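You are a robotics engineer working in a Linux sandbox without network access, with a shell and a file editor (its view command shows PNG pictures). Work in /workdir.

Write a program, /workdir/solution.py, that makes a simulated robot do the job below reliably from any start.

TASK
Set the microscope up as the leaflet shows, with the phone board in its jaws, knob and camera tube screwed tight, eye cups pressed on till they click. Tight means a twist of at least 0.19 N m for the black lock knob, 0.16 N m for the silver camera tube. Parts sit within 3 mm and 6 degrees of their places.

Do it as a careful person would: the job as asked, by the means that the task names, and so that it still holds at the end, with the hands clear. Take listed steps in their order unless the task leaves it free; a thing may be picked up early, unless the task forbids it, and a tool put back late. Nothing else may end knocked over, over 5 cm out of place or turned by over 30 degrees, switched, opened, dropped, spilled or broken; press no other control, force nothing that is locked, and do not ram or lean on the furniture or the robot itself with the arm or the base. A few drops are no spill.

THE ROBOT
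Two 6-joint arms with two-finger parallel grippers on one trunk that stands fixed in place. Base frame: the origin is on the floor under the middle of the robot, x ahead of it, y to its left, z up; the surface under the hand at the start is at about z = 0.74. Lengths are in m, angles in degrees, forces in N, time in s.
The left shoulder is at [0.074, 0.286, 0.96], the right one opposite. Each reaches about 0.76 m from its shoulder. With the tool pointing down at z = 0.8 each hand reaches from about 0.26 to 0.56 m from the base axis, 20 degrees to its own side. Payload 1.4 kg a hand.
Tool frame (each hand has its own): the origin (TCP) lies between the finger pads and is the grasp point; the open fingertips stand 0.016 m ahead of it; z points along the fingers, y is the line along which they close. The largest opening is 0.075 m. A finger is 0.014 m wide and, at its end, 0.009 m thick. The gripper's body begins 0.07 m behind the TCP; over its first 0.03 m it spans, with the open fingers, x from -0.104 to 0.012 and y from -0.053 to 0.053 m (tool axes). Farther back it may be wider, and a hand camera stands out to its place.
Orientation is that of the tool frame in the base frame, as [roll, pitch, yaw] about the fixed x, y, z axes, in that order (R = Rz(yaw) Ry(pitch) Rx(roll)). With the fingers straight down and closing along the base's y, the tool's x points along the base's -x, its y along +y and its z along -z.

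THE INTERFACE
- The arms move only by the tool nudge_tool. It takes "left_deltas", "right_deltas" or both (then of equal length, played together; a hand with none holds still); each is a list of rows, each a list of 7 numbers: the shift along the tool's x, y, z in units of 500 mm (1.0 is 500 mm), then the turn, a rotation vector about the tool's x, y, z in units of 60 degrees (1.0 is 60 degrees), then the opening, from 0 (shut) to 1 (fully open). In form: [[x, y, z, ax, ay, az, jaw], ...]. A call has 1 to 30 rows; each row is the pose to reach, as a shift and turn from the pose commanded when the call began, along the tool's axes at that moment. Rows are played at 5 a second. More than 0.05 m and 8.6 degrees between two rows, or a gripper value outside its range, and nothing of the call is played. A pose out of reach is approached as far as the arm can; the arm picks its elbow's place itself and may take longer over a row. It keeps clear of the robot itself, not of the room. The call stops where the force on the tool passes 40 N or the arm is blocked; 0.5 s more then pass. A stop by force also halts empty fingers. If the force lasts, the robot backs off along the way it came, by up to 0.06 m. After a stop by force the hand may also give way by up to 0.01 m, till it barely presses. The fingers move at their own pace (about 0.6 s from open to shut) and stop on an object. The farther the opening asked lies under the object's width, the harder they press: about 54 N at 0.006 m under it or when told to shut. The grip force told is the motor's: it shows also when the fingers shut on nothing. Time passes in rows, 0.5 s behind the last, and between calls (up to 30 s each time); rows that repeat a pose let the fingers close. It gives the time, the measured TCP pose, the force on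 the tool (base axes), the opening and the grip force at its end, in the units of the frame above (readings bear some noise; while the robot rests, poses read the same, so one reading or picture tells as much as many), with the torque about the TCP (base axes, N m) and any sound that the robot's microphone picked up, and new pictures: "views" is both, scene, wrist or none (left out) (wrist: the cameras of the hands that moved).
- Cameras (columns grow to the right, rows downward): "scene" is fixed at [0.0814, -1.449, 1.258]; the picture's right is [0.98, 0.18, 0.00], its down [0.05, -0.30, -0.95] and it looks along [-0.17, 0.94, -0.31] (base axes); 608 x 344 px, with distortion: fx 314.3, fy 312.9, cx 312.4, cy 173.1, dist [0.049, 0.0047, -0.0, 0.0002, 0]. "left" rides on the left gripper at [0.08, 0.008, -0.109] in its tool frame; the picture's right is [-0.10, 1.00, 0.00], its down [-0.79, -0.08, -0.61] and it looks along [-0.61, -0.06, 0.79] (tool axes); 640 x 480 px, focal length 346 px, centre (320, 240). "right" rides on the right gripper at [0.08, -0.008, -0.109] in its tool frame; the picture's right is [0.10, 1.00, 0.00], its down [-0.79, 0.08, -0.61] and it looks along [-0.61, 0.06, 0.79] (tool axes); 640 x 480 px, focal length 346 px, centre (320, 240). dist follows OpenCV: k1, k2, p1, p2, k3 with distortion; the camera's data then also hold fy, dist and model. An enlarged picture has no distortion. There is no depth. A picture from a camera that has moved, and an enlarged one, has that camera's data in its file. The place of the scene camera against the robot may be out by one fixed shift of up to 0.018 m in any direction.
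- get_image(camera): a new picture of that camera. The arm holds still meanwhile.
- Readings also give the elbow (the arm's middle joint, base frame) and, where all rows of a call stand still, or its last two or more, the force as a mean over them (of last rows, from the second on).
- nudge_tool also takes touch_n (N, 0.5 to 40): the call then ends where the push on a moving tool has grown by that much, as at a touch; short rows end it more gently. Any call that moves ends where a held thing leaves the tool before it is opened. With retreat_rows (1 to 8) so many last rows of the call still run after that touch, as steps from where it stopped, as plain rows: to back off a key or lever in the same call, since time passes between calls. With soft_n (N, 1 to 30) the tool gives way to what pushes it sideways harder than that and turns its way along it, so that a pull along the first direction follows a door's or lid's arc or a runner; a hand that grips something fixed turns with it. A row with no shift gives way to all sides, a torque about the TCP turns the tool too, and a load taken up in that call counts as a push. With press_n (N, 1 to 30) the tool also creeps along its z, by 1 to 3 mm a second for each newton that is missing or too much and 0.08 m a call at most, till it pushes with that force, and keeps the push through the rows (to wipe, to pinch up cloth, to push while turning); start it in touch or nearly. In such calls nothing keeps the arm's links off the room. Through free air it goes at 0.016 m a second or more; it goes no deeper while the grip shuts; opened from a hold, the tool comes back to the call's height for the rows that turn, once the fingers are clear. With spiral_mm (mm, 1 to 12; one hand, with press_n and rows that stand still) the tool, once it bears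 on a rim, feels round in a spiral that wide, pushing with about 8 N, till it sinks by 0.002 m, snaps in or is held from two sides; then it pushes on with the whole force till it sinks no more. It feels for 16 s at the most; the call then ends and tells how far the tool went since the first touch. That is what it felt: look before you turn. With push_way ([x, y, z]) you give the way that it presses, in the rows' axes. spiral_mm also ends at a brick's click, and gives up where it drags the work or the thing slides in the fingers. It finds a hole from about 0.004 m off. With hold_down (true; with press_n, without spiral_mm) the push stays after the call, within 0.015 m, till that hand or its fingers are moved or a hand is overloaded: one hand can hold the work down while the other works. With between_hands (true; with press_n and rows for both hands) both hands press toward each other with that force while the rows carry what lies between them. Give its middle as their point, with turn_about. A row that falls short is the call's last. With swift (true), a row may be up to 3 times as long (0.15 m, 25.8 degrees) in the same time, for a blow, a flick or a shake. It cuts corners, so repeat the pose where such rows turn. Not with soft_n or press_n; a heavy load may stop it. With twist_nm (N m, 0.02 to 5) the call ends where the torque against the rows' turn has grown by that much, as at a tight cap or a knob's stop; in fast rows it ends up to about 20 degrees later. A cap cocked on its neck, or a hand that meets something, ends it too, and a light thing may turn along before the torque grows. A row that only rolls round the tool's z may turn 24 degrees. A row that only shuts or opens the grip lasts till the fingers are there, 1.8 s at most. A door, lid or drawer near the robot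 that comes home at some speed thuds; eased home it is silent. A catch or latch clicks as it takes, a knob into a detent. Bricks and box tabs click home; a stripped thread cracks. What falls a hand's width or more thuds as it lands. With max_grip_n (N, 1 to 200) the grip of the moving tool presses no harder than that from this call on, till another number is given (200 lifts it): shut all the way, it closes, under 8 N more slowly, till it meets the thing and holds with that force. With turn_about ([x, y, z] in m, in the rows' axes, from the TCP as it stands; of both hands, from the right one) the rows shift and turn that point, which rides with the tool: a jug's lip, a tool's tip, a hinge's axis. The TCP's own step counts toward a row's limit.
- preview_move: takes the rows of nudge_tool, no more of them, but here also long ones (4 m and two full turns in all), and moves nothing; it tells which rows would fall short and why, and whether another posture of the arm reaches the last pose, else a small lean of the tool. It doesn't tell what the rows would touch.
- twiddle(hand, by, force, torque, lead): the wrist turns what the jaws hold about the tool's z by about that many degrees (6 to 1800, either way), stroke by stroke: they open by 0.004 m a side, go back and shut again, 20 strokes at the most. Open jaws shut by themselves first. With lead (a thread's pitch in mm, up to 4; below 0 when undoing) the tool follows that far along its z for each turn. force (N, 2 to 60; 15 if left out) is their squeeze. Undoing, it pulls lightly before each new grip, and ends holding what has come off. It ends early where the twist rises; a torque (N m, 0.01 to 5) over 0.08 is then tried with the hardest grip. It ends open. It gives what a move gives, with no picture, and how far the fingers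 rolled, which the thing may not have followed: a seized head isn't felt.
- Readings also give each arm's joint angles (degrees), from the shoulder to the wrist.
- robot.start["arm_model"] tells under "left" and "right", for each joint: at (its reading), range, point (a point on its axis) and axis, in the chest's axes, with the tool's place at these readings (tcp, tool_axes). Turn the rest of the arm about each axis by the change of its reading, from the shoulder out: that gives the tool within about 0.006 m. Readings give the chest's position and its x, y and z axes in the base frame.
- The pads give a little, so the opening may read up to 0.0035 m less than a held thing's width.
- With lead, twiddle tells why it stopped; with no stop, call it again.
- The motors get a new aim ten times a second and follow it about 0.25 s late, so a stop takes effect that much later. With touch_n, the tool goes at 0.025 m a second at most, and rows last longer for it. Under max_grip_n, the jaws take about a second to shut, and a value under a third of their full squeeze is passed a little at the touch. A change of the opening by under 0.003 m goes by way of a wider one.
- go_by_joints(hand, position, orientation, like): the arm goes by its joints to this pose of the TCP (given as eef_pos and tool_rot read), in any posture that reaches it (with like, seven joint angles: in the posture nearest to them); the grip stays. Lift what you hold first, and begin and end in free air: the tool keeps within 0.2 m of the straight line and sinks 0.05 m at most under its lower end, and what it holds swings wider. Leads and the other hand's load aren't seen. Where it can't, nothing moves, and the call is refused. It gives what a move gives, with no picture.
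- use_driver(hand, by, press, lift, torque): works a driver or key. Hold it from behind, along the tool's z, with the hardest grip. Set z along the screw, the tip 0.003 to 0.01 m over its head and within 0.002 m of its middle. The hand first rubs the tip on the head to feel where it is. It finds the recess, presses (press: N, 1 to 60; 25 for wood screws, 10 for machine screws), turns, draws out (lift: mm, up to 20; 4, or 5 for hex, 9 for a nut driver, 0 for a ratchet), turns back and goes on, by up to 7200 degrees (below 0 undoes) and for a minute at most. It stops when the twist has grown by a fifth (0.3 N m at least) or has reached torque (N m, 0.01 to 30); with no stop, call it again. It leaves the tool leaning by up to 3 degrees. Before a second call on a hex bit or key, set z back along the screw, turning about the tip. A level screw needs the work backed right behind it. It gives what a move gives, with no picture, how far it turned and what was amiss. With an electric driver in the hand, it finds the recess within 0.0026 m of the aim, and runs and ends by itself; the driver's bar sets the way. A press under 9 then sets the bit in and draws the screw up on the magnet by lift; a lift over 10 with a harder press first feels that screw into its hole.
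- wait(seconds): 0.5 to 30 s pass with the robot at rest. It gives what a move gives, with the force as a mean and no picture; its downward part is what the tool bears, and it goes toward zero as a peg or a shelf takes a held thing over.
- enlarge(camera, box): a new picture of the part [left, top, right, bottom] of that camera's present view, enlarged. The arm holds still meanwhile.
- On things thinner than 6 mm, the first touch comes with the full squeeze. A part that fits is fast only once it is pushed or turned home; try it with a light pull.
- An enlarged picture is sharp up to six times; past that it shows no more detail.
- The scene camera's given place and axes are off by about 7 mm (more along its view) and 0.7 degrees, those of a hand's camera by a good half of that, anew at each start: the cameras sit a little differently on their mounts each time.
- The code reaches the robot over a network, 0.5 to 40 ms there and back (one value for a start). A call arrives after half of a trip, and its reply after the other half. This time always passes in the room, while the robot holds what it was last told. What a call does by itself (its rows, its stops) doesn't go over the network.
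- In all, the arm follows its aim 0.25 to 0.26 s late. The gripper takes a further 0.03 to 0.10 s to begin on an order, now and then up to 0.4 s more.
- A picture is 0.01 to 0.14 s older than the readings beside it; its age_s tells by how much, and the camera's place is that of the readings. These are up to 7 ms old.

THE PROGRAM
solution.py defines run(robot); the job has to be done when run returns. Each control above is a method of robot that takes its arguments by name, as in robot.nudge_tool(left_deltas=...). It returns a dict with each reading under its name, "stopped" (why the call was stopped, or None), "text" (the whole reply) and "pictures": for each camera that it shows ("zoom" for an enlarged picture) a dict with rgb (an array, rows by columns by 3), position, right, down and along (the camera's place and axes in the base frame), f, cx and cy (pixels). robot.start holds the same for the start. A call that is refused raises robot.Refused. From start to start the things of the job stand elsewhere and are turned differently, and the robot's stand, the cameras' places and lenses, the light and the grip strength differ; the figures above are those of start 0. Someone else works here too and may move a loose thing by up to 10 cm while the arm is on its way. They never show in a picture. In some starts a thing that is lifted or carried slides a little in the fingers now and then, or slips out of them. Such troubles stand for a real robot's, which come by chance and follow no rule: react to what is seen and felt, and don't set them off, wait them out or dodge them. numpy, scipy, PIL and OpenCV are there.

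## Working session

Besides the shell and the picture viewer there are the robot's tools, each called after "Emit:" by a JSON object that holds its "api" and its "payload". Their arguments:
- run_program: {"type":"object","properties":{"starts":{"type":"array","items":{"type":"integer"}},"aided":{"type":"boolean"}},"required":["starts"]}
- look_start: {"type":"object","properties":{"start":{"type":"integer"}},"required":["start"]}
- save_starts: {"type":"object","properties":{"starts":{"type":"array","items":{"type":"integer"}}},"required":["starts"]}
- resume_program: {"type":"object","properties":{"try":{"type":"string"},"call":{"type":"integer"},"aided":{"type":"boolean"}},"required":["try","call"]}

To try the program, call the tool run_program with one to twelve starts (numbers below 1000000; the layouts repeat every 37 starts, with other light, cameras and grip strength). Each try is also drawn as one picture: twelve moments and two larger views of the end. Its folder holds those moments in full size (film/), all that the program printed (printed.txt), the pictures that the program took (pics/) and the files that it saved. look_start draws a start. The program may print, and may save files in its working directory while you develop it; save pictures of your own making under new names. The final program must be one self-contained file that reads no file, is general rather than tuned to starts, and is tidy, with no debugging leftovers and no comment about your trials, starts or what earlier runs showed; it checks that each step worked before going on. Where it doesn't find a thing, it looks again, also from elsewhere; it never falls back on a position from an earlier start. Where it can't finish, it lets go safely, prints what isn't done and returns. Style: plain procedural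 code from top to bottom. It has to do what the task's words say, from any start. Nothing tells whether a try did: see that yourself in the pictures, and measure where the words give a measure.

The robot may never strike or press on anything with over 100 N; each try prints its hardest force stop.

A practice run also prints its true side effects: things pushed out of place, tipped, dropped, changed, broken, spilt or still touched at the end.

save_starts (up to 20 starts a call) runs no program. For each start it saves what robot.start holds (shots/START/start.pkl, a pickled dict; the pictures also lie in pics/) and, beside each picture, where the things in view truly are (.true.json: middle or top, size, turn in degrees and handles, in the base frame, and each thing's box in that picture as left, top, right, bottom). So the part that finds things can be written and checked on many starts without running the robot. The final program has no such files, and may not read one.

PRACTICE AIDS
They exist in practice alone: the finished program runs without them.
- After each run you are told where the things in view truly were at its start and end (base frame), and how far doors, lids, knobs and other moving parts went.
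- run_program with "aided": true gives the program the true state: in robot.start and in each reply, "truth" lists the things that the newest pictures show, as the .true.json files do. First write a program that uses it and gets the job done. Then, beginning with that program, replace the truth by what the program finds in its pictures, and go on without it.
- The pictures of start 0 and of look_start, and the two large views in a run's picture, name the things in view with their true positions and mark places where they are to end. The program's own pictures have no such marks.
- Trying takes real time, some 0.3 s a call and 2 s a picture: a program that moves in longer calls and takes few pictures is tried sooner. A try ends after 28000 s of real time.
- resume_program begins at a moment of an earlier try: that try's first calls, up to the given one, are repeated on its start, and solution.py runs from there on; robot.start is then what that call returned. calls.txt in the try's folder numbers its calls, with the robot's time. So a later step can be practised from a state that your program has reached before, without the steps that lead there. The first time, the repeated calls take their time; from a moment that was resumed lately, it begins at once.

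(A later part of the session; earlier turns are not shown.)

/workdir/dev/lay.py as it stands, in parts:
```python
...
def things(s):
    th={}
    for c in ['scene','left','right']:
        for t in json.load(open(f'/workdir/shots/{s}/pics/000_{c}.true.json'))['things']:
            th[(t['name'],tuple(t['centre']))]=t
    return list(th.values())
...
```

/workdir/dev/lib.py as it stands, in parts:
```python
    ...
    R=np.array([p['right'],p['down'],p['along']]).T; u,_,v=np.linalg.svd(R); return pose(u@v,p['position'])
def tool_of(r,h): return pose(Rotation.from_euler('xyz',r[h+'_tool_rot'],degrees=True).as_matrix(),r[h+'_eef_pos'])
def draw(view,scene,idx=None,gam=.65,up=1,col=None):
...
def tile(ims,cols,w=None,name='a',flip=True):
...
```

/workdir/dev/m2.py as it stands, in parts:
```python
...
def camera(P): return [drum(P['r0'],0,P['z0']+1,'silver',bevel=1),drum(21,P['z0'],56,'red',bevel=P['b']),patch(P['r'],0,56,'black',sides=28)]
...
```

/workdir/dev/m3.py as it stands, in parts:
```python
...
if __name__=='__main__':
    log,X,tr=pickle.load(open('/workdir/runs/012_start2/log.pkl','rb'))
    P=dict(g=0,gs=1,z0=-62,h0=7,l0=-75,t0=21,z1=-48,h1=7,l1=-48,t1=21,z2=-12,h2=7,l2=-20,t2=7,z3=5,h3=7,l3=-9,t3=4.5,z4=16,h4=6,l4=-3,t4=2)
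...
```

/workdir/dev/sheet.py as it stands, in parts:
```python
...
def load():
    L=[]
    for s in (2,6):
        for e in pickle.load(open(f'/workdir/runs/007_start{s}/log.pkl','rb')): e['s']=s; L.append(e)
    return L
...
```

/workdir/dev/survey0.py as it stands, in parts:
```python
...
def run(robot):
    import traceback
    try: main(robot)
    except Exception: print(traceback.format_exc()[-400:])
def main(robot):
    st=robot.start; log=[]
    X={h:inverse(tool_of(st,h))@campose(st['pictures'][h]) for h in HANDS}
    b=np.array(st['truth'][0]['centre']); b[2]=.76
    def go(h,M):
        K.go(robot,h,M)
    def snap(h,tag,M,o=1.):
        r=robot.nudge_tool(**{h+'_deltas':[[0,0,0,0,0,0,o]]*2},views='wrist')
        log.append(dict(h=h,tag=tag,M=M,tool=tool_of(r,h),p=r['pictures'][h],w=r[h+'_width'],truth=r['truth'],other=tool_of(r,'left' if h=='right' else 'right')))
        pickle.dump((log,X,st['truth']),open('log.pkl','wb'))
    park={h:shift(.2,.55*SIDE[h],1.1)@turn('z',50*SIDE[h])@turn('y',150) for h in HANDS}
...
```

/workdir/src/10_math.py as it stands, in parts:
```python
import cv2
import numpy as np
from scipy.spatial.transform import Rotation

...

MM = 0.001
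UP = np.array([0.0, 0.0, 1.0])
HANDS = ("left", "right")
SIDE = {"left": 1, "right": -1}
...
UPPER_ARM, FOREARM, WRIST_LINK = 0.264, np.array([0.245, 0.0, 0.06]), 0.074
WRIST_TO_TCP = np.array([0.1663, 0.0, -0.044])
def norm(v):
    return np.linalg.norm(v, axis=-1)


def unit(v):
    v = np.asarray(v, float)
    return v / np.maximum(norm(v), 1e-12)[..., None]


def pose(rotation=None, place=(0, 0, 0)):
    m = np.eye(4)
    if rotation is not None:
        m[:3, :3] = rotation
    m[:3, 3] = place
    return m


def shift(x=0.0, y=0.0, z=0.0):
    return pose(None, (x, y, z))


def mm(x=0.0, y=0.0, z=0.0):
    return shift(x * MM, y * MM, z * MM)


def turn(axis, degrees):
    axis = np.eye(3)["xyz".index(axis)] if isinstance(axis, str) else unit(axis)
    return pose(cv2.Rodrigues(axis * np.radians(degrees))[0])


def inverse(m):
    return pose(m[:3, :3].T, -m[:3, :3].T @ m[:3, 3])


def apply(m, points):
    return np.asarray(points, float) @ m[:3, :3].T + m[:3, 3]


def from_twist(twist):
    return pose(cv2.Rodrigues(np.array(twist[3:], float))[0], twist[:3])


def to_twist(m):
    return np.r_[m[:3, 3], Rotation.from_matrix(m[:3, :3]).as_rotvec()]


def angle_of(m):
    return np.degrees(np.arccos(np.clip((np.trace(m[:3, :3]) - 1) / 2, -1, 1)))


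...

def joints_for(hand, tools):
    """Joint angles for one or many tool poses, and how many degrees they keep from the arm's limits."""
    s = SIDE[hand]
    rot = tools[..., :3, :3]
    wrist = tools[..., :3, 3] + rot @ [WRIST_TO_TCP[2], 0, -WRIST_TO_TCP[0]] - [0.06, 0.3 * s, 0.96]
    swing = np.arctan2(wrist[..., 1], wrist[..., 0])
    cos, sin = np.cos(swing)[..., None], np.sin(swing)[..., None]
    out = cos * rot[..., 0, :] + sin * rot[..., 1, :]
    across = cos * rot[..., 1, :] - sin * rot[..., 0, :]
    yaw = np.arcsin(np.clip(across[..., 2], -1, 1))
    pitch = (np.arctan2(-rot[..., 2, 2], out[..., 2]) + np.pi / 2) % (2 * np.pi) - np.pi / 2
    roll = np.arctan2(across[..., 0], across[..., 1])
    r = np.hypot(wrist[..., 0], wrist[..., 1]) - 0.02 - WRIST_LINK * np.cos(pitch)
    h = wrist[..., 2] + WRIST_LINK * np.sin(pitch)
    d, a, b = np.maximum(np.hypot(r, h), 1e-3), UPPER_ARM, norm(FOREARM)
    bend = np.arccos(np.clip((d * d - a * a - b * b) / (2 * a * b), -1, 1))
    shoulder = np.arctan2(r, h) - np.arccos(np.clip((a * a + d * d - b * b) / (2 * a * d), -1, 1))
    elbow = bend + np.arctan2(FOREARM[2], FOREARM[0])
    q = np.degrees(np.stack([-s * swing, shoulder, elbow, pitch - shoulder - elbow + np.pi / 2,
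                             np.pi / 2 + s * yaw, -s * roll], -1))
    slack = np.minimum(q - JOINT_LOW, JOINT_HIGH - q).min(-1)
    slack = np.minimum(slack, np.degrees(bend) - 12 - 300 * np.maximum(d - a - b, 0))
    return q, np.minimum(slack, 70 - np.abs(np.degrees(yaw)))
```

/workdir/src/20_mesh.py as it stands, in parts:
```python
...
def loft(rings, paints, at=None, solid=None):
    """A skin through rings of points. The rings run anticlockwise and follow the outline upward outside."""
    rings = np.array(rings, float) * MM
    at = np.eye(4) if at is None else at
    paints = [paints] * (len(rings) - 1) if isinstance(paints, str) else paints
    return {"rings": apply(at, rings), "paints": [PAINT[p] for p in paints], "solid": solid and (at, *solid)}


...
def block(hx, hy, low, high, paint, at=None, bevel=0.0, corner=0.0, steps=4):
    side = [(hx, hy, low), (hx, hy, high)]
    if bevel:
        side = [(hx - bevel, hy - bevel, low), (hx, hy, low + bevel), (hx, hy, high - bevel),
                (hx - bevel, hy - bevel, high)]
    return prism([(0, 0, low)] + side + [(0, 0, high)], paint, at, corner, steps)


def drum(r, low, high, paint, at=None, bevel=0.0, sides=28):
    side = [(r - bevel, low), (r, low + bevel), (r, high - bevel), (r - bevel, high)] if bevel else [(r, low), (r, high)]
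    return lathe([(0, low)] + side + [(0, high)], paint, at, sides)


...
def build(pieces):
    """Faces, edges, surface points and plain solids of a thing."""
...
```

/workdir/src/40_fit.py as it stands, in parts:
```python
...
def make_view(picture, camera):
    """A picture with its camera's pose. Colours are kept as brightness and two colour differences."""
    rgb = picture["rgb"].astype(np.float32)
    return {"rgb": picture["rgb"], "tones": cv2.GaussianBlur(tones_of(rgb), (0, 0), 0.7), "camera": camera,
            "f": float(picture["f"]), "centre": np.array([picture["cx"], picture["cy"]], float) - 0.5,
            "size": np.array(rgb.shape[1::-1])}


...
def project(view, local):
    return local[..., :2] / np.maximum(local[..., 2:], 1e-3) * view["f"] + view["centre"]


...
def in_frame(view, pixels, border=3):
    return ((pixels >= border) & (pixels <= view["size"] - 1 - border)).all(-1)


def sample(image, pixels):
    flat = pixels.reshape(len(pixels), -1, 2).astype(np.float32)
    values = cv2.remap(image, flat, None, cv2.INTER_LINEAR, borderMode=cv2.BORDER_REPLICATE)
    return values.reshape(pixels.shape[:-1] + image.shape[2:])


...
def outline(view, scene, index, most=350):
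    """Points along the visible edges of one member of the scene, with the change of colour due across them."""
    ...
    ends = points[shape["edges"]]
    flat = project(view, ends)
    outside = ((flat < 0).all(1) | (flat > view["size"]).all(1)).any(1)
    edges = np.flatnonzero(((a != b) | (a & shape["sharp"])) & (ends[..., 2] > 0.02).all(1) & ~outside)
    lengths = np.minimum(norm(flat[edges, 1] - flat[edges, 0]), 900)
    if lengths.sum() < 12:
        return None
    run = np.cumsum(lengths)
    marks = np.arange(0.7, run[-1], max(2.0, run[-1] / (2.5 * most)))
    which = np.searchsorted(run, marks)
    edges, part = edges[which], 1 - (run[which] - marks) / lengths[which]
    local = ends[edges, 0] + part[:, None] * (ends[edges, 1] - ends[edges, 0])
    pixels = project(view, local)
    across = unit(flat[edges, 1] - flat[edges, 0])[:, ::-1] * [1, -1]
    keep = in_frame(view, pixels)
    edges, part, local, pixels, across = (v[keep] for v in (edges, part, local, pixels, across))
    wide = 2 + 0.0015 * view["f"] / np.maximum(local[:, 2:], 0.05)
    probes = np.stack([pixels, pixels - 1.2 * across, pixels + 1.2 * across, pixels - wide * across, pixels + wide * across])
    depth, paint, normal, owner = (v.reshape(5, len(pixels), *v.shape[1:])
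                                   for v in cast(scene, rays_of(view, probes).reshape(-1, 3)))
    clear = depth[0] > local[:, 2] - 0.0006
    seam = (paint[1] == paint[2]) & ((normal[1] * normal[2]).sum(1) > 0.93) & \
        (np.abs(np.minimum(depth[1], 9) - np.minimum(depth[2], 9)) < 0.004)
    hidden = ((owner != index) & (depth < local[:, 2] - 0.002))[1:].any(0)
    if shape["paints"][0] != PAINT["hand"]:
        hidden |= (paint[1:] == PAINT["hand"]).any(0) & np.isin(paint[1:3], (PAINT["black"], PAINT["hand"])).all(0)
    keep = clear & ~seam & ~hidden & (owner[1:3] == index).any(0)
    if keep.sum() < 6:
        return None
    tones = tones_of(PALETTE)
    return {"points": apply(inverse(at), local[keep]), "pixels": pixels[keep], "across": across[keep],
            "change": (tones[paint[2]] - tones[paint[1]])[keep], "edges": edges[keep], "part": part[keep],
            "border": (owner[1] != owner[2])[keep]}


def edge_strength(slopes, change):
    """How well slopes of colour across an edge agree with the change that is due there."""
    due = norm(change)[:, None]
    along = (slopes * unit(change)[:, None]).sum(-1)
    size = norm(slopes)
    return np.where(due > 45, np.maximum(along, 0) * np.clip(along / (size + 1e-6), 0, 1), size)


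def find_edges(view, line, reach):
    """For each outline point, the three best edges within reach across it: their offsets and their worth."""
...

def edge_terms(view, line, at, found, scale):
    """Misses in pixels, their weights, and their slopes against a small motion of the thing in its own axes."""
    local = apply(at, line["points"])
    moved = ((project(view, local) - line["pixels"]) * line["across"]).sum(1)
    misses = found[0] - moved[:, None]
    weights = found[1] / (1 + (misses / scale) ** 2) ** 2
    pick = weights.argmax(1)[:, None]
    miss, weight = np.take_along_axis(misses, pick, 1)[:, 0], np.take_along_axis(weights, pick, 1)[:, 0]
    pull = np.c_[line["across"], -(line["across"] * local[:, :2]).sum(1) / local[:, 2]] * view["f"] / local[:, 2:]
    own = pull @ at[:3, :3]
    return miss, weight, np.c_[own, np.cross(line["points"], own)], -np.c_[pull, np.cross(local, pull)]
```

```bash
cd /workdir
python - <<'E'
import re
s=open('/workdir/src/10_math.py').read()
a=s.index('def pose('); b=s.index('def joints_for')
new='''def pose(rotation=None, place=(0, 0, 0)):
    place = np.asarray(place, float)
    m = np.zeros(np.broadcast_shapes(place.shape[:-1], np.shape(rotation)[:-2]) + (4, 4))
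    m[..., :3, :3] = np.eye(3) if rotation is None else rotation
    m[..., :3, 3] = place
    m[..., 3, 3] = 1
    return m


def shift(x=0.0, y=0.0, z=0.0):
    return pose(None, np.stack(np.broadcast_arrays(x, y, z), -1))


def mm(x=0.0, y=0.0, z=0.0):
    return shift(x * MM, y * MM, z * MM)


def crosser(v):
    return np.array([[0, -v[2], v[1]], [v[2], 0, -v[0]], [-v[1], v[0], 0]])


def turn(axis, degrees):
    k = crosser(np.eye(3)["xyz".index(axis)] if isinstance(axis, str) else unit(axis))
    a = np.radians(degrees)[..., None, None]
    return pose(np.eye(3) + np.sin(a) * k + (1 - np.cos(a)) * (k @ k))


def inverse(m):
    back = np.swapaxes(m[..., :3, :3], -1, -2)
    return pose(back, -(back @ m[..., :3, 3:])[..., 0])


def apply(m, points):
    """Points as one pose, or each of many poses, carries them."""
    place = m[..., :3, 3]
    return np.asarray(points, float) @ np.swapaxes(m[..., :3, :3], -1, -2) + \\
        (place[..., None, :] if np.ndim(points) > 1 else place)


def from_twist(twist):
    return pose(cv2.Rodrigues(np.array(twist[3:], float))[0], twist[:3])


def to_twist(m):
    return np.r_[m[:3, 3], Rotation.from_matrix(m[:3, :3]).as_rotvec()]


def adjoint(m):
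    """Turns a small motion in the axes of a pose into the same motion in the axes around it."""
    a = np.zeros((6, 6))
    a[:3, :3] = a[3:, 3:] = m[:3, :3]
    a[:3, 3:] = crosser(m[:3, 3]) @ m[:3, :3]
    return a


def angle_of(m):
    return np.degrees(np.arccos(np.clip((m[..., 0, 0] + m[..., 1, 1] + m[..., 2, 2] - 1) / 2, -1, 1)))


def angle_between(a, b):
    return np.degrees(np.arccos(np.clip((unit(a) * unit(b)).sum(-1), -1, 1)))


def heading(m):
    return np.degrees(np.arctan2(m[1, 0], m[0, 0]))


def link_frames(hand, q):
    """The frames of the six links and of the tool, for one or many sets of joint angles."""
    s, q = SIDE[hand], np.moveaxis(np.asarray(q, float), -1, 0)
    steps = (shift(0.06, 0.3 * s, 0.96) @ turn("z", -s * q[0]),
             shift(0.02) @ turn("y", q[1]),
             shift(z=UPPER_ARM) @ turn("y", q[2] - 90),
             shift(*FOREARM) @ turn("y", q[3]),
             shift(WRIST_LINK) @ turn("z", s * (q[4] - 90)),
             turn("x", -s * q[5]),
             shift(*WRIST_TO_TCP) @ turn("y", 90))
    frames = [steps[0]]
    for step in steps[1:]:
        frames.append(frames[-1] @ step)
    return frames


def forward(hand, q):
    return link_frames(hand, q)[-1]


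def joint_motions(hand, q):
    """The motion that a radian of each joint gives, as columns in the base frame, and the links' frames."""
    s, f = SIDE[hand], np.array(link_frames(hand, q))
    axes = np.array([-s * f[0, :3, 2], f[1, :3, 1], f[2, :3, 1], f[3, :3, 1], s * f[4, :3, 2], -s * f[5, :3, 0]])
    return np.c_[np.cross(f[:6, :3, 3], axes), axes].T, f


def weight_torques(hand, q, load=0.0):
    """The torques (N m) that the arm's own weight and a load (kg) in the hand put on the joints."""
    motions, f = joint_motions(hand, q)
    masses = ((1, 1.4, f[1:3, :3, 3].mean(0)), (2, 1.0, f[2:4, :3, 3].mean(0)), (3, 0.5, f[4, :3, 3]),
              (5, 0.9, apply(f[6], [-0.04, 0, -0.1])), (5, load, f[6, :3, 3]))
    return sum((np.arange(6) <= last) * (np.r_[-UP, np.cross(at, -UP)] @ motions) * 9.81 * kg for last, kg, at in masses)


'''
open('/workdir/src/10_math.py','w').write(s[:a]+new+s[b:])
E
cat >> src/30_parts.py <<'E'


def finger_pieces(width):
    """The two fingers at this opening, in the tool's frame."""
    pieces = []
    for s in (1, -1):
        rings = []
        for z, back, thick in FINGER:
            inner = width / MM / 2 + 0.0377 * (12.5 - z)
            ring = [(6.2, inner + thick, z), (back, inner + thick, z), (back, inner, z), (6.2, inner, z)]
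            rings.append([(x, s * y, z) for x, y, z in ring[::s]])
        pieces.append(loft([[np.mean(rings[0], 0)] * 4] + rings + [[np.mean(rings[-1], 0)] * 4], "hand"))
    return pieces


def palm_pieces():
    return [block(58, 60, -100, -60, "hand", mm(-46)), drum(32, -200, -100, "hand", mm(-44), sides=8)]
E
sed -i '0,/^def extrude/s//FINGER = ((-64, -75, 20), (-45.8, -57.5, 19.7), (-10.1, -29.4, 6.6), (4.4, -17.5, 4.6), (16.3, -4.4, 2.7))\n\n\ndef extrude/' src/30_parts.py
head -8 src/30_parts.py
python - <<'E'
s=open('/workdir/src/40_fit.py').read()
a=s.index('def edge_terms')
s=s[:a]+'''def find_shift(view, line, reach, doubt):
    """The shift of the whole outline that meets the most edges, told in the form of find_edges."""
    step = max(2, int(reach / 12))
    slopes = cv2.GaussianBlur(view["tones"], (0, 0), 0.6 * step)
    right, down = (cv2.Sobel(slopes, -1, *order, scale=step / 8) for order in ((1, 0), (0, 1)))
    grid = np.arange(-(reach // step), reach // step + 1) * step
    shifts = np.stack(np.meshgrid(grid, grid), -1).reshape(-1, 2)
    few = slice(None, None, len(line["pixels"]) // 120 + 1)
    spots, across, change = line["pixels"][few, None] + shifts, line["across"][few, None], line["change"][few]
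    strength = edge_strength(sample(right, spots) * across[..., :1] + sample(down, spots) * across[..., 1:], change)
    enough = np.maximum(0.1 * norm(change), 3)[:, None]
    met = np.where(in_frame(view, spots), strength / (strength + enough), 0.15)
    score = np.average(met, 0, sureness(change)) - 0.01 * (norm(shifts) / doubt) ** 2
    return (line["across"] @ shifts[score.argmax()])[:, None], np.ones((len(line["pixels"]), 1))


def sureness(change):
    """Edges between two colours are sure to show; those between faces of one colour may not."""
    return np.clip(norm(change) / 90, 0.3, 1)


def edge_slopes(view, line, at):
    """How the outline's points move across their edges for a small motion of the thing in its own axes."""
    local = apply(at, line["points"])
    pull = np.c_[line["across"], -(line["across"] * local[:, :2]).sum(1) / local[:, 2]] * view["f"] / local[:, 2:]
    own = pull @ at[:3, :3]
    return np.c_[own, np.cross(line["points"], own)]


def edge_misses(view, line, at, found, scale):
    """Each outline point's miss in pixels to the edge that suits it best, and the weight of that pair."""
    moved = ((project(view, apply(at, line["points"])) - line["pixels"]) * line["across"]).sum(1)
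    misses = found[0] - moved[:, None]
    weights = found[1] / (1 + (misses / scale) ** 2) ** 2
    pick = weights.argmax(1)[:, None]
    return np.take_along_axis(misses, pick, 1)[:, 0], np.take_along_axis(weights, pick, 1)[:, 0]


def match(view, scene, index, spread, most=200):
    """Fits one member of the scene, whose pose is known to within spread, to the picture's edges."""
    shape, start = scene[index]
    scene, at, prior = list(scene), start, np.linalg.inv(spread)
    line = outline(view, scene, index, most // 2)
    if line is None:
        return None
    slopes = edge_slopes(view, line, at)
    doubt = np.sqrt(np.percentile(((slopes @ spread) * slopes).sum(1), 80))
    grain = np.hypot(0.7, 0.00025 * view["f"] / max(apply(at, shape["middle"])[2], 0.05))
    stages = [(0, 6)] * int(doubt > 2.5 * grain) + [(18, 8)] * int(doubt > 10 * grain) + \\
        [(8, 4)] * int(doubt > 1.5 * grain) + [(4, 2), (2.5, 1.2)]
    for reach, scale in stages:
        found = find_edges(view, line, round(reach * grain)) if reach else \\
            find_shift(view, line, int(min(3 * doubt, 130)), doubt)
        for _ in range(4):
            miss, weight = edge_misses(view, line, at, found, scale * grain)
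            slopes = edge_slopes(view, line, at)
            trust = weight * min(1, 70 / len(miss)) / (0.6 * scale * grain) ** 2
            information, pull = slopes.T @ (slopes * trust[:, None]), slopes.T @ (trust * miss)
            step = np.linalg.solve(information + prior, pull - prior @ to_twist(inverse(start) @ at))
            at = at @ from_twist(step)
        scene[index] = shape, at
        line = outline(view, scene, index, most)
        if line is None:
            return None
    weight = edge_misses(view, line, at, find_edges(view, line, round(2.5 * grain)), 2 * grain)[1]
    moved = to_twist(inverse(start) @ at)
    return {"at": at, "information": information, "moved": moved, "surprise": np.sqrt(moved @ prior @ moved),
            "fit": np.average(weight, weights=sureness(line["change"])), "shown": line["shown"],
            "length": line["length"]}
'''
s=s.replace('''    marks = np.arange(0.7, run[-1], max(2.0, run[-1] / (2.5 * most)))
''','''    gap = max(2.0, run[-1] / (2.5 * most))
    marks = np.arange(0.7, run[-1], gap)
''')
s=s.replace('''    keep = in_frame(view, pixels)
    edges, part''','''    keep = in_frame(view, pixels)
    if keep.sum() < 6:
        return None
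    edges, part''')
s=s.replace('''"edges": edges[keep], "part": part[keep],
            "border": (owner[1] != owner[2])[keep]}''','''"edges": edges[keep], "part": part[keep],
            "border": (owner[1] != owner[2])[keep], "length": keep.sum() * gap,
            "shown": keep.sum() / (keep | (hidden & ~seam)).sum() * in_frame(view, project(view, points), 0).mean()}''')
open('/workdir/src/40_fit.py','w').write(s)
E
cat >> dev/lib.py <<'E'
def edge_terms(view,line,at,found,scale):
    return (*edge_misses(view,line,at,found,scale),edge_slopes(view,line,at),None)
E
cat > tmp/t.py <<'E'
import sys; sys.path.insert(0,'/workdir/dev')
from lib import *
import lay
for s in range(20):
    for t in lay.things(s):
        if t['name'] in('spot lamp','brown board jaw') and (t['tilt'] not in (0,90) or abs(t['foot_top_z'][0]-.74)>.001): print(s,t['name'],t['tilt'],t['foot_top_z'],t['centre'][:2])
from scipy.spatial import ConvexHull
for name,com in (('lamp',None),('jaw',None)):
    sh=build(globals()[name+'_pieces']()); c=sh['points'][sh['faces']]
    tri=np.concatenate([c[:,[0,1,2]],c[:,[0,2,3]]]); vol=np.linalg.det(tri)/6; com=(vol[:,None]*tri.sum(1)/4).sum(0)/vol.sum(); print(name,com*1e3,vol.sum()*1e6)
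    H=ConvexHull(sh['points']); eq=np.unique(H.equations.round(4),axis=0); d=-(eq[:,:3]@com+eq[:,3])
    for e,h in zip(eq,d):
        foot=com+e[:3]*h; others=eq[np.abs(eq-e).max(1)>1e-3]
        if (others[:,:3]@foot+others[:,3]).max()<1e-7: 
            z=-(sh['points']@e[:3]); print('  ',e[:3],'com h',round(h*1e3,1),'tilt',angle_between(-e[:3],UP).round(),'height',((z.max()-z.min())*1e3).round(1))
E
python tmp/t.py
```

```text
FINGER = ((-64, -75, 20), (-45.8, -57.5, 19.7), (-10.1, -29.4, 6.6), (4.4, -17.5, 4.6), (16.3, -4.4, 2.7))


def extrude(profile, low, high, paint, at):
    """A profile in x and z, drawn out along y."""
    middle = np.mean(profile, 0)
1 spot lamp 52 [0.716, 0.802] [0.581, 0.09]
7 brown board jaw 180 [0.74, 0.767] [0.364, 0.261]
7 spot lamp 68 [0.713, 0.784] [0.433, 0.277]
10 brown board jaw 41 [0.733, 0.767] [0.465, 0.358]
12 brown board jaw 0 [0.746, 0.773] [0.409, 0.391]
13 brown board jaw 28 [0.732, 0.778] [0.309, 0.251]
13 spot lamp 68 [0.713, 0.784] [0.209, -0.028]
14 spot lamp 68 [0.713, 0.784] [0.534, 0.229]
16 brown board jaw 0 [0.752, 0.779] [0.311, 0.199]
19 brown board jaw 35 [0.733, 0.783] [0.498, 0.184]
lamp [-0.     -5.0628 39.4176] 16.385154489305542
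   [-1. -0. -0.] com h 9.0 tilt 90.0 height 18.0
   [-0.     -0.9326 -0.3609] com h 14.7 tilt 69.0 height 32.5
   [0. 1. 0.] com h 14.1 tilt 90.0 height 43.1
   [1. 0. 0.] com h 9.0 tilt 90.0 height 18.0
jaw [-1.2887  0.     16.8115] 14.200165333333345
   [-1.  0. -0.] com h 8.7 tilt 90.0 height 20.0
   [-0. -1.  0.] com h 23.0 tilt 90.0 height 46.0
   [-0.     -0.4326 -0.9016] com h 16.6 tilt 26.0 height 35.7
   [ 0.  0. -1.] com h 16.8 tilt 0.0 height 27.0
   [-0.  0.  1.] com h 10.2 tilt 180.0 height 27.0
   [ 0.      0.4326 -0.9016] com h 16.6 tilt 26.0 height 35.7
   [-0.  1. -0.] com h 23.0 tilt 90.0 height 46.0
   [0.3629 0.     0.9318] com h 10.1 tilt 159.0 height 27.6
   [ 0.696  0.    -0.718] com h 13.1 tilt 44.0 height 26.5
   [ 1.  0. -0.] com h 11.3 tilt 90.0 height 20.0
```

```bash
cd /workdir; cat > src/35_kinds.py <<'E'


def tray_pieces():
    return [block(110, 115, 0, 21, "foam")]


# For each kind: its pieces, into how many turns about its own z it looks the same, and its mass in kg.
KINDS = {
    "base": (base_pieces, 1, 1.5), "tray": (tray_pieces, 1, 0.0),
    "plate": (plate_pieces, 2, 0.07), "jaw": (jaw_pieces, 1, 0.02), "board": (board_pieces, 1, 0.01),
    "lamp": (lamp_pieces, 1, 0.04), "column": (column_pieces, 2, 0.15), "sleeve": (sleeve_pieces, 2, 0.05),
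    "arm": (arm_pieces, 1, 0.15), "knob": (knob_pieces, ROUND, 0.03), "body": (body_pieces, 1, 0.3),
    "tube": (tube_pieces, ROUND, 0.03), "camera": (camera_pieces, ROUND, 0.06),
    "eyepiece": (eyepiece_pieces, ROUND, 0.04), "cup": (cup_pieces, ROUND, 0.01),
}


@functools.cache
def shape_of(kind):
    return build(KINDS[kind][0]())


@functools.cache
def fingers_at(tenths):
    return build(finger_pieces(tenths * MM / 10))


@functools.cache
def palm_shape():
    return build(palm_pieces())


def likenesses(kind):
    """The turns about its own z that leave a thing looking the same."""
    return turn("z", np.arange(KINDS[kind][1]) * 360 / KINDS[kind][1])


@functools.cache
def rest_poses(kind):
    """The ways in which a thing can lie on a flat surface, the upright one first."""
    shape = shape_of(kind)
    corners = shape["points"][shape["faces"]]
    triangles = np.concatenate([corners[:, [0, 1, 2]], corners[:, [0, 2, 3]]])
    centre = np.average(triangles.sum(1) / 4, 0, np.linalg.det(triangles))
    planes = np.unique(ConvexHull(shape["points"]).equations.round(5), axis=0)
    heights = -planes[:, :3] @ centre - planes[:, 3]
    downs, rests = [], []
    for k in np.argsort(planes[:, 2] + heights * 1e-3):
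        down = unit(planes[k, :3])
        others = planes[angle_between(planes[:, :3], down) > 0.5]
        steady = (others[:, :3] @ (centre + down * heights[k]) + others[:, 3]).max() < 1e-5
        if steady and all(angle_between(likenesses(kind)[:, :3, :3] @ down, old).min() > 12 for old in downs):
            downs.append(down)
            axis = np.cross(down, -UP)
            lying = turn(axis if norm(axis) > 1e-4 else "x", angle_between(down, -UP))
            middle = apply(lying, shape["middle"])
            rests.append(shift(-middle[0], -middle[1], -apply(lying, shape["points"])[:, 2].min()) @ lying)
    return rests
E
cat > src/50_world.py <<'E'


# ----------------------------------------------------------------------------------------------
# The world as believed: one Kalman filter over the arms' errors and the poses of all things
# ----------------------------------------------------------------------------------------------

# An arm's share of the filter: joint offsets, the joints' give under weight, errors of the present
# posture, and the camera's seat on its mount. Each thing has six more places, in its own axes.
OFFSET, GIVE, DRIFT, MOUNT, ARM_SLOTS = slice(0, 6), slice(6, 12), slice(12, 18), slice(18, 24), 24
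DRIFT_SD = np.radians([0.2, 0.2, 0.25, 0.35, 0.35, 0.5])
ARM_SD = np.r_[np.radians([2.0] * 6), np.radians([1e-3, 0.15, 0.15, 0.4, 0.4, 0.4]), DRIFT_SD,
               0.0023, 0.0023, 0.005, np.radians([0.3] * 3)]


def spread_of(across, up, tilt, spin):
    """A covariance from standard deviations in mm and degrees, about a vertical axis."""
    return np.diag(np.r_[np.array([across, across, up]) * MM, np.radians([tilt, tilt, spin])] ** 2)


def upright_spread(shape, at, *sizes):
    """Such a covariance about a thing's middle, in the thing's own axes."""
    to_own = adjoint(inverse(at) @ pose(None, apply(at, shape["middle"])))
    return to_own @ spread_of(*sizes) @ to_own.T


def tool_read(reading, hand):
    return pose(Rotation.from_euler("xyz", reading[hand + "_tool_rot"], degrees=True).as_matrix(), reading[hand + "_eef_pos"])


def camera_read(picture):
    u, _, v = np.linalg.svd(np.array([picture["right"], picture["down"], picture["along"]]).T)
    return pose(u @ v, picture["position"])


def new_world(robot):
    world = {"robot": robot, "things": [], "spread": np.diag(np.tile(ARM_SD, 2) ** 2), "views": []}
    for k, hand in enumerate(HANDS):
        tool = tool_read(robot.start, hand)
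        q = joints_for(hand, tool)[0]
        world[hand] = {"slot": k * ARM_SLOTS, "errors": np.zeros(ARM_SLOTS), "read": q, "aim": q, "jaw": 1.0,
                       "width": robot.start[hand + "_width"], "load": 0.0, "way": np.zeros(6),
                       "mount": inverse(tool) @ camera_read(robot.start["pictures"][hand])}
    return world


def slots(owner, part=slice(0, 6)):
    return slice(owner["slot"] + part.start, owner["slot"] + part.stop)


def joint_errors(world, hand, q):
    """By how many degrees the joints truly stand beyond their readings."""
    arm = world[hand]
    errors = arm["errors"]
    return np.degrees(errors[OFFSET] + errors[DRIFT] + errors[GIVE] * weight_torques(hand, q, arm["load"]))


def true_joints(world, hand):
    return world[hand]["read"] + joint_errors(world, hand, world[hand]["read"])


def tool_of(world, hand):
    return forward(hand, true_joints(world, hand))


def mount_of(world, hand):
    return world[hand]["mount"] @ from_twist(world[hand]["errors"][MOUNT])


def camera_of(world, hand):
    return tool_of(world, hand) @ mount_of(world, hand)


def place_of(world, thing):
    """A thing's pose in the base frame; that of a held thing is kept in the tool's frame."""
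    return tool_of(world, thing["hand"]) @ thing["at"] if thing["hand"] else thing["at"]


def motion_of(world, at, hand=None, own=None):
    """How a pose moves in its own axes with the filter's values: it rides on a hand, has slots of its own, or both."""
    motion = np.zeros((6, len(world["spread"])))
    if hand:
        arm = world[hand]
        joints = adjoint(inverse(at)) @ joint_motions(hand, true_joints(world, hand))[0]
        motion[:, slots(arm, OFFSET)] = motion[:, slots(arm, DRIFT)] = joints
        motion[:, slots(arm, GIVE)] = joints * weight_torques(hand, arm["read"], arm["load"])
    if own:
        motion[:, own] = np.eye(6)
    return motion


def add_thing(world, kind, at, spread):
    thing = {"kind": kind, "shape": shape_of(kind), "hand": None, "slot": len(world["spread"]), "fitted": False}
    world["spread"] = np.pad(world["spread"], (0, 6))
    world["things"].append(thing)
    put_thing(world, thing, at, spread)
    return thing


def put_thing(world, thing, at, spread, hand=None):
    """Forgets what was known of a thing's pose and begins anew."""
    thing.update(at=at, hand=hand, lost=False)
    world["spread"][slots(thing)] = world["spread"][:, slots(thing)] = 0
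    world["spread"][slots(thing), slots(thing)] = spread


def loosen(world, thing, *sizes):
    """Admits that a thing may have moved by so much."""
    spread = upright_spread(thing["shape"], place_of(world, thing), *sizes)
    world["spread"][slots(thing), slots(thing)] += spread


def note_joints(world, hand, q):
    """Takes over a new reading; the errors of the old posture fade with the distance gone."""
    arm = world[hand]
    gone = np.abs(q - arm["read"])
    kept = np.exp(-gone.max() / 90) * (1 - 0.25 * np.minimum(gone, 1))
    drift = slots(arm, DRIFT)
    arm["read"] = q
    arm["errors"][DRIFT] *= kept
    world["spread"][drift] *= kept[:, None]
    world["spread"][:, drift] *= kept
    world["spread"][drift, drift] += np.diag((1 - kept ** 2) * DRIFT_SD ** 2)


def learn(world, motion, information, moved):
    """The filter's step for a measured small motion, which already allows for what was known before."""
    spread = world["spread"]
    link = spread @ motion.T
    before = motion @ link
    change = link @ np.linalg.solve(before + np.eye(6) * 1e-12, moved)
    spread -= link @ np.linalg.solve(np.eye(6) + information @ before, information) @ link.T
    world["spread"] = (spread + spread.T) / 2
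    for hand in HANDS:
        world[hand]["errors"] += change[slots(world[hand], slice(0, ARM_SLOTS))]
    for thing in world["things"]:
        thing["at"] = thing["at"] @ from_twist(change[slots(thing)])


def scene_of(world, view, things):
    """These things and then the hand that took the picture, in the axes of its camera."""
    back, tool = inverse(view["camera"]), inverse(mount_of(world, view["hand"]))
    return [(thing["shape"], back @ place_of(world, thing)) for thing in things] + \
        [(fingers_at(round(view["width"] / MM * 10)), tool), (palm_shape(), tool)]


def in_sight(view, shape, at):
    """The radius in pixels at which a thing shows, or 0."""
    middle = apply(at, shape["middle"])
    size = view["f"] * shape["radius"] / max(middle[2], 0.02)
    return size * (middle[2] > 0.02 and in_frame(view, project(view, middle), -size))


def study(world, view, first=(), others=True):
    """Fits the things in a picture one by one and learns from each; gives the fits by the things' slots."""
    hand, fits = view["hand"], {}
    view["camera"] = camera_of(world, hand)
    things = [t for t in world["things"] if not t["lost"] and
              in_sight(view, t["shape"], inverse(view["camera"]) @ place_of(world, t))]
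    distance = [norm(apply(place_of(world, t), t["shape"]["middle"]) - view["camera"][:3, 3]) for t in things]
    wanted = [k for k, t in enumerate(things) if any(t is f for f in first)]
    rest = [k for k in np.argsort(distance) if others and k not in wanted and distance[k] < 0.55 and things[k]["kind"] in LANDMARKS]
    for k in sorted(wanted + rest[:5], key=lambda k: -things[k]["shape"]["radius"]):
        thing, scene = things[k], scene_of(world, view, things)
        motion = motion_of(world, place_of(world, thing), thing["hand"], slots(thing)) - adjoint(inverse(scene[k][1])) @ \
            motion_of(world, view["camera"], hand, slots(world[hand], MOUNT))
        fit = fits[thing["slot"]] = match(view, scene, k, motion @ world["spread"] @ motion.T + np.eye(6) * 1e-12)
        if believable(fit):
            learn(world, motion, fit["information"], fit["moved"])
            view["camera"] = camera_of(world, hand)
    return fits


def believable(fit):
    return fit is not None and fit["fit"] > 0.5 and fit["surprise"] < 6 and fit["length"] > 50


def study_fingers(world, view):
    """The fingers in a picture tell where its camera sits on the hand."""
    hand = view["hand"]
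    scene = scene_of(world, view, [])
    motion = np.zeros((6, len(world["spread"])))
    motion[:, slots(world[hand], MOUNT)] = -adjoint(inverse(scene[0][1]))
    fit = match(view, scene, 0, motion @ world["spread"] @ motion.T, 400)
    if believable(fit):
        learn(world, motion, fit["information"], fit["moved"])
    return fit
E
python - <<'E'
s=open('/workdir/src/10_math.py').read()
s=s.replace('import cv2\nimport numpy as np\n','import functools\n\nimport cv2\nimport numpy as np\nfrom scipy.spatial import ConvexHull\n')
s=s.replace('MM = 0.001\n','MM = 0.001\nTABLE = 0.74\n')
open('/workdir/src/10_math.py','w').write(s)
s=open('/workdir/src/35_kinds.py').read()
s=s.replace('KINDS = {','ROUND = 24\nKINDS = {').replace('''}


@functools.cache
def shape_of''','''}
LANDMARKS = set(KINDS)


@functools.cache
def shape_of''')
open('/workdir/src/35_kinds.py','w').write(s)
s=open('/workdir/src/40_fit.py').read()
s=s.replace('''    if shape["paints"][0] != PAINT["hand"]:
''','''    if shape["paints"][0] == PAINT["hand"]:
        hidden |= (owner[1] == owner[2]) | (apply(inverse(at), local)[:, 2] < -0.045)
    else:
''')
open('/workdir/src/40_fit.py','w').write(s)
s=open('/workdir/dev/lib.py').read()
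s=s.replace("def tool_of(r,h)","def tool_r(r,h)")
s+='''
class Mock:
    Refused=KeyError
def load_log(run):
    log,X,tr=pickle.load(open(f'/workdir/runs/{run}/log.pkl','rb'))
    s=int(run.split('start')[1]); R=Mock(); R.start=pickle.load(open(f'/workdir/shots/{s}/start.pkl','rb'))
    views=[]
    for e in log:
        if e['tag'] not in('survey','cal'): continue
        v=make_view(e['p'],None); v.update(hand=e['h'],width=e['w'],q=joints_for(e['h'],e['tool'])[0],tag=e['tag']); views.append(v)
    th={}
    for e in log:
        for t in e['truth']: th[(t['name'],tuple(t['centre']))]=t
    import lay
    for t in lay.things(s): th[(t['name'],tuple(t['centre']))]=t
    return R,views,list(th.values())
NAME={'microscope base':'base','white stage plate':'plate','spot lamp':'lamp','brown board jaw':'jaw','green phone board':'board','square column':'column','black spacer sleeve':'sleeve','blue focus arm':'arm','binocular body':'body','eyepiece':'eyepiece','red eyepiece camera':'camera','black lock knob':'knob','rubber eye cup':'cup','silver camera tube':'tube','packing insert':'tray'}
def tpose(t): return shift(*t['centre'])@turn('z',t['yaw'])@shift(*-shape_of(NAME[t['name']])['middle'])
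'''
open('/workdir/dev/lib.py','w').write(s)
E
sed -i 's/tool_of(/tool_r(/g' dev/survey0.py dev/m*.py
cat > tmp/t.py <<'E'
import sys; sys.path.insert(0,'/workdir/dev')
from lib import *
for k in KINDS: print(k,[round(float(angle_between(r[:3,2],UP))) for r in rest_poses(k)],end=' ')
print()
for run in ('012_start2','012_start0','012_start5','012_start14'):
    R,views,tr=load_log(run); w=new_world(R); t0=time.time()
    for v in views:
        if v['tag']=='survey': f=study_fingers(w,v); print(round(f['fit'],2),end=' ')
    tb=tpose(tr[0]); b=add_thing(w,'base',tb@mm(5,-5),spread_of(20,.05,.02,3))
    for t in tr[1:]:
        if t['name'] in NAME and t['tilt']==0 and NAME[t['name']] not in('tray','lamp'): add_thing(w,NAME[t['name']],tpose(t),spread_of(10,.3,.2,2))
    for ps in range(2):
      print()
      for v in views[::-1]:
        note_joints(w,v['hand'],v['q']); f=study(w,v,[b],ps>0)
        print(v['hand'][0]+v['tag'][0],[(round(x['fit'],2),round(x['surprise'],1)) for x in f.values() if x].__repr__().replace('np.float64','').replace('((','(').replace('))',')').replace('), (',' '),end='\n' if ps and run[-1]=='2' else ' ') if run[-1]=='2' else 0
    print(run,time.time()-t0)
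    for h in HANDS: e=w[h]['errors']; print(h,np.degrees(e[:12]).round(2),(e[18:21]*1e3).round(1),np.degrees(e[21:]).round(2))
    print([(x['kind'],((apply(x['at'],x['shape']['middle'])-min((t['centre'] for t in tr),key=lambda c:norm(c-apply(x['at'],x['shape']['middle']))))*1e3).round(1)[:2].tolist()) for x in w['things']])
E
python tmp/t.py
```

```text
base [0, 90, 90, 90, 90, 104, 163] tray [0, 90, 90, 90, 90, 180] plate [0, 90, 90, 180] jaw [0, 26, 26, 44, 90, 90, 90, 90, 159, 180] board [0, 180] lamp [69, 90, 90, 90] column [0, 90, 90, 180] sleeve [0, 90, 90, 180] arm [0, 89, 89, 90, 166] knob [0, 90, 180] body [0, 60, 70, 70, 76, 81, 81, 111, 135, 135, 150, 150, 155] tube [0, 90, 180] camera [0, 90, 135, 180] eyepiece [0, 90, 180] cup [0, 90, 180] Traceback (most recent call last):
  File "/workdir/tmp/t.py", line 8, in <module>
    if v['tag']=='survey': f=study_fingers(w,v); print(round(f['fit'],2),end=' ')
                             ~~~~~~~~~~~~~^^^^^
  File "/workdir/src/50_world.py", line 180, in study_fingers
    scene = scene_of(world, view, [])
  File "/workdir/src/50_world.py", line 141, in scene_of
    back, tool = inverse(view["camera"]), inverse(mount_of(world, view["hand"]))
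                 ~~~~~~~^^^^^^^^^^^^^^^^
  File "/workdir/src/10_math.py", line 60, in inverse
    back = np.swapaxes(m[..., :3, :3], -1, -2)
                       ~^^^^^^^^^^^^^
TypeError: 'NoneType' object is not subscriptable
```

```bash
cd /workdir; python - <<'E'
s=open('/workdir/src/50_world.py').read()
s=s.replace('''    hand = view["hand"]
    scene = scene_of(world, view, [])''','''    hand = view["hand"]
    view["camera"] = camera_of(world, hand)
    scene = scene_of(world, view, [])''')
open('/workdir/src/50_world.py','w').write(s)
E
python tmp/t.py | tail -n +2
```

```text
0.84 0.86 0.91 0.85 0.9 0.65 0.82 0.94 0.91 0.87 0.9 0.71 
lc [(0.8 0.7)] lc [(0.76 2.4)] ls [(0.76 0.8)] ls [(0.75 1.3)] ls [] ls [] ls [] ls [(0.8 2.8)] rc [(0.71 2.4)] rc [(0.68 2.7)] rc [(0.74 2.3)] rc [(0.75 2.7)] rs [(0.68 1.8)] rs [(0.72 1.4)] rs [] rs [] rs [(0.74 2.6)] rs [(0.74 2.4)] 
lc [(0.8 2.0 0.65 1.8 0.8 2.0 0.91 0.9 0.76 1.3)]
lc [(0.76 2.2 0.7 1.6 0.71 0.9 0.27 0.5 0.42 1.2)]
ls [(0.76 1.3 0.95 1.1 0.69 1.3 0.78 1.0 0.58 1.2 0.73 1.0)]
ls [(0.75 1.2 0.7 1.7 0.71 1.1 0.65 1.0 0.42 1.1 0.66 1.2)]
ls [(0.77 1.1 0.72 2.3 0.72 1.7 0.76 1.1 0.36 2.3)]
ls [(0.63 1.8 0.8 2.0)]
ls [(0.67 1.3 0.63 1.8 0.49 2.4 0.74 1.2)]
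ls [(0.79 2.1 0.63 1.1 0.68 3.7 0.38 0.8 0.65 2.7 0.67 0.8)]
rc [(0.74 2.2 0.55 1.1 0.89 1.9 0.67 1.2 0.58 2.1)]
rc [(0.7 1.5 0.62 1.9 0.63 2.3 0.7 1.5 0.22 1.4)]
rc [(0.74 1.6 0.88 2.7 0.7 0.9 0.21 1.5)]
rc [(0.75 2.3 0.75 2.0 0.28 1.7 0.61 0.9)]
rs [(0.68 1.5 0.61 0.8 0.89 0.7 0.42 1.5 0.37 1.3)]
rs [(0.72 1.1 0.59 1.7 0.64 0.8 0.67 1.1 0.24 0.6 0.8 2.6)]
rs [(0.82 1.2 0.75 2.4 0.68 1.4 0.21 1.3 0.67 3.8)]
rs [(0.87 2.0 0.65 1.6 0.63 2.2 0.73 3.1 0.77 2.8)]
rs [(0.73 1.5 0.59 2.8 0.73 1.9 0.67 1.1 0.81 1.2)]
rs [(0.75 2.0 0.62 1.0 0.74 3.1 0.78 2.1 0.68 1.6)]
012_start2 11.014150381088257
left [ 0.64 -0.96  0.24 -1.05 -1.19 -1.02  0.    0.04  0.04  0.29  0.33  0.  ] [-0.9  3.6  7.4] [0.26 0.24 0.04]
right [-2.78 -0.14 -0.48  2.93 -3.01  1.19  0.    0.05  0.11  0.58  0.54  0.  ] [ 0.6  0.4 -0.3] [ 0.23  0.18 -0.1 ]
[('base', [-3.6, -4.3]), ('plate', [-9.5, -2.2]), ('jaw', [0.0, 0.0]), ('jaw', [-9.7, -8.3]), ('board', [-13.7, -3.4]), ('column', [5.5, -10.3]), ('sleeve', [-10.6, -12.8]), ('arm', [-13.3, -8.1]), ('body', [-9.8, -6.9]), ('eyepiece', [0.1, -10.8]), ('eyepiece', [-2.9, -11.6]), ('camera', [1.0, -8.8]), ('knob', [-7.1, -10.4]), ('cup', [10.5, -8.4]), ('tube', [6.8, -4.0]), ('cup', [7.3, -6.5])]
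0.52 0.9 0.91 0.9 0.84 0.76 0.81 0.94 0.9 0.88 0.91 0.67 

012_start0 11.331891536712646
left [-1.12  0.07 -0.89  1.03 -1.01  2.41  0.    0.04  0.02  0.37  0.43  0.  ] [ 1.5 -1.  -7.2] [ 0.28 -0.06 -0.01]
right [ 0.43 -0.6  -0.66 -0.9   0.51 -1.6   0.    0.05  0.04  0.38  0.2   0.  ] [0.1 1.3 3.2] [ 0.09 -0.44 -0.18]
[('base', [4.5, 1.0]), ('plate', [4.8, -0.7]), ('jaw', [3.1, 0.3]), ('board', [6.5, -0.5]), ('column', [1.0, -1.0]), ('sleeve', [5.9, 0.8]), ('arm', [8.1, 1.0]), ('body', [5.2, -0.1]), ('eyepiece', [0.7, 2.8]), ('eyepiece', [1.4, 0.3]), ('camera', [4.0, 1.8]), ('knob', [3.3, -0.7]), ('cup', [3.4, 2.6]), ('cup', [3.2, 3.1]), ('jaw', [-0.7, 0.3])]
0.77 0.85 0.94 0.87 0.86 0.68 0.77 0.8 0.93 0.87 0.86 0.75 

012_start5 11.541976928710938
left [-2.3  -0.5   0.24  1.5  -1.74  5.75  0.    0.04  0.09  0.54  0.46 -0.  ] [0.3 1.7 3.7] [ 0.07  0.13 -0.45]
right [ 0.8  -0.78 -0.66 -1.22  0.81  0.36  0.    0.05  0.12  0.34  0.2   0.  ] [-0.1  1.5 -1.6] [-0.16  0.06 -0.07]
[('base', [3.1, 3.7]), ('plate', [6.5, 1.2]), ('jaw', [-7.9, 1.4]), ('board', [9.8, -0.3]), ('column', [-7.9, 3.3]), ('sleeve', [10.1, 3.7]), ('arm', [12.5, 8.2]), ('body', [6.9, 3.6]), ('eyepiece', [-3.4, 3.9]), ('eyepiece', [2.4, 6.8]), ('camera', [1.9, 6.7]), ('knob', [6.0, 6.5]), ('tube', [-5.3, 2.6]), ('cup', [-5.2, 6.0]), ('cup', [-5.5, 4.7])]
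0.73 0.94 0.89 0.91 0.92 0.6 0.73 0.92 0.89 0.88 0.87 0.71 

012_start14 8.930688858032227
left [ 1.49 -0.34 -1.55 -2.1   0.72 -2.27  0.    0.09 -0.04  0.31  0.08  0.  ] [ 2.3  1.2 -7.7] [ 0.29 -0.17  0.02]
right [-0.71 -0.1  -0.59 -0.45  0.58 -1.66  0.    0.    0.04  0.37 -0.02  0.  ] [0.9 4.6 3. ] [-0.04 -0.22 -0.13]
[('base', [6.3, -6.4]), ('plate', [1.3, -3.7]), ('board', [-1.6, -3.8]), ('column', [20.1, -5.4]), ('sleeve', [2.5, -8.9]), ('arm', [-1.5, -8.6]), ('body', [2.4, -6.4]), ('eyepiece', [13.7, -4.0]), ('eyepiece', [11.2, -8.3]), ('camera', [19.9, -5.8]), ('knob', [-1.0, -6.3]), ('cup', [13.9, -2.9]), ('tube', [13.9, -1.3])]
```

```bash
cd /workdir; cat > tmp/t.py <<'E'
import sys; sys.path.insert(0,'/workdir/dev')
from lib import *
for run in ('012_start2','012_start0','012_start5','012_start14'):
  R,views,tr=load_log(run)
  for mode in ('true','free'):
    w=new_world(R); t0=time.time()
    tb=tpose(tr[0]); b=add_thing(w,'base',tb,spread_of(20,.05,.02,3) if mode=='free' else spread_of(.3,.05,.02,.3))
    for t in tr[1:]:
        if t['name'] in NAME and t['tilt']==0 and NAME[t['name']] not in('tray','lamp','plate','tube','column'): add_thing(w,NAME[t['name']],tpose(t),spread_of(10 if mode=='free' else .3,.3,.2,2))
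    P0=w['spread'].copy()
    for ps in range(3):
      if ps==2: w['spread']=P0.copy()
      S=[];Dr=[]
      if ps!=1:
        for k in (1,2,3): study_fingers(w,views[k]); study_fingers(w,[v for v in views if v['hand']=='left'][k])
      for v in views[::-1]:
        note_joints(w,v['hand'],v['q']); f=study(w,v,[b],ps>0); S+=[x['surprise'] for x in f.values() if believable(x)]; Dr.append(w[v['hand']]['errors'][DRIFT].copy())
    print(run,mode,'surprise',np.sqrt(np.mean(np.square(S))).round(2),'drift',np.degrees(np.std(Dr,0)).round(2),'base',to_twist(inverse(tb)@b['at'])[[0,1,5]]*[1e3,1e3,57],np.sqrt(np.diag(w['spread'])[48:54])[[0,1,5]]*[1e3,1e3,57])
    for h in HANDS: e=w[h]['errors']; print('  ',h,np.degrees(e[:11]).round(2),(e[18:21]*1e3).round(1),np.degrees(e[21:]).round(2))
E
python tmp/t.py
```

```text
012_start2 true surprise 2.09 drift [0.33 0.17 0.23 0.2  0.39 0.28] base [-0.9974 -1.0775 -0.3684] [0.134  0.1217 0.0349]
   left [-0.01 -2.93  1.58 -1.47 -0.97 -0.11  0.    0.14  0.11  0.38  0.44] [-0.4  3.7  7.4] [0.29 0.06 0.1 ]
   right [-2.07  1.39 -1.98  3.02 -2.95  0.63  0.   -0.    0.12  0.66  0.48] [ 0.3  0.8 -0.3] [ 0.42  0.29 -0.14]
012_start2 free surprise 1.61 drift [0.12 0.11 0.18 0.12 0.31 0.18] base [ 4.8073 -2.7117 -1.9243] [0.737  0.6481 0.1142]
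   left [ 0.66 -1.21  0.02 -0.98 -1.24 -1.39  0.    0.08  0.04  0.03  0.42] [-1.6  3.7  7.3] [ 0.31  0.51 -0.03]
   right [-2.91 -0.12 -0.57  2.91 -2.97  1.34  0.    0.04  0.14  0.77  0.63] [ 0.5  0.4 -0.3] [ 0.24  0.21 -0.13]
012_start0 true surprise 1.36 drift [0.2  0.1  0.09 0.12 0.27 0.28] base [-0.0771  0.3249  0.1016] [0.1059 0.1059 0.0343]
   left [-0.8  -0.98 -0.08  0.74 -1.01  2.28  0.    0.09  0.03  0.53  0.65] [ 1.3 -0.9 -7.2] [ 0.34  0.04 -0.05]
   right [ 0.58 -1.61  0.18 -0.94  0.67 -1.    0.    0.09  0.07  0.56  0.27] [0.  1.2 3.2] [ 0.08 -0.43 -0.19]
012_start0 free surprise 1.22 drift [0.13 0.09 0.06 0.07 0.3  0.21] base [-1.7979  4.8298  0.6403] [0.7604 0.6475 0.1127]
   left [-1.21 -0.3  -0.6   0.93 -1.    2.37  0.    0.06  0.01  0.51  0.59] [ 1.3 -0.9 -7.2] [ 0.34  0.05 -0.05]
   right [ 0.58 -0.34 -0.99 -0.84  0.63 -1.57  0.    0.04  0.06  0.51  0.21] [0.1 1.3 3.2] [ 0.12 -0.47 -0.17]
012_start5 true surprise 1.8 drift [0.29 0.1  0.18 0.26 0.31 0.27] base [-0.0004 -0.0243 -0.1145] [0.1109 0.1248 0.032 ]
   left [-1.84  0.84 -0.97  1.87 -1.84  5.    0.   -0.03  0.12  0.65  1.  ] [-0.4  1.9  3.7] [ 0.14  0.39 -0.54]
   right [ 0.42 -1.71  0.67 -1.29  0.81  0.91  0.    0.06  0.09  0.6   0.27] [ 0.2  1.2 -1.7] [-0.33 -0.09 -0.05]
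012_start5 free surprise 1.49 drift [0.16 0.09 0.12 0.1  0.31 0.16] base [-2.5746 -1.9965  0.9541] [0.6353 0.7239 0.0972]
   left [-2.1   0.03 -0.14  1.58 -1.71  6.03  0.    0.    0.12  0.68  0.81] [0.3 1.8 3.7] [ 0.08  0.13 -0.45]
   right [ 0.65 -1.11 -0.58 -1.28  0.88  0.19  0.    0.06  0.17  0.4   0.28] [-0.2  1.5 -1.7] [-0.17  0.08 -0.09]
012_start14 true surprise 1.76 drift [0.21 0.14 0.11 0.21 0.4  0.24] base [-0.1047  0.5648 -0.1997] [0.1389 0.1264 0.0371]
   left [ 1.4  -3.61  1.35 -2.72  1.   -1.32  0.    0.18  0.11  0.75 -0.04] [ 2.8  1.1 -7.7] [ 0.26 -0.32  0.08]
   right [ 0.52 -0.75  0.04 -0.41  0.73 -1.46  0.    0.03  0.05  0.66  0.04] [0.9 4.5 3. ] [-0.08 -0.25 -0.13]
012_start14 free surprise 1.64 drift [0.13 0.09 0.09 0.12 0.38 0.16] base [ 2.3916  8.5312 -1.4699] [1.1361 0.89   0.1703]
   left [ 1.44 -0.39 -1.52 -2.1   0.82 -2.5   0.    0.09 -0.04  0.36  0.16] [ 2.4  1.4 -7.7] [ 0.39 -0.19  0.03]
   right [-0.63 -0.08 -0.63 -0.35  0.72 -1.36  0.    0.    0.04  0.59 -0.08] [1.  4.6 3. ] [-0.04 -0.26 -0.12]
```

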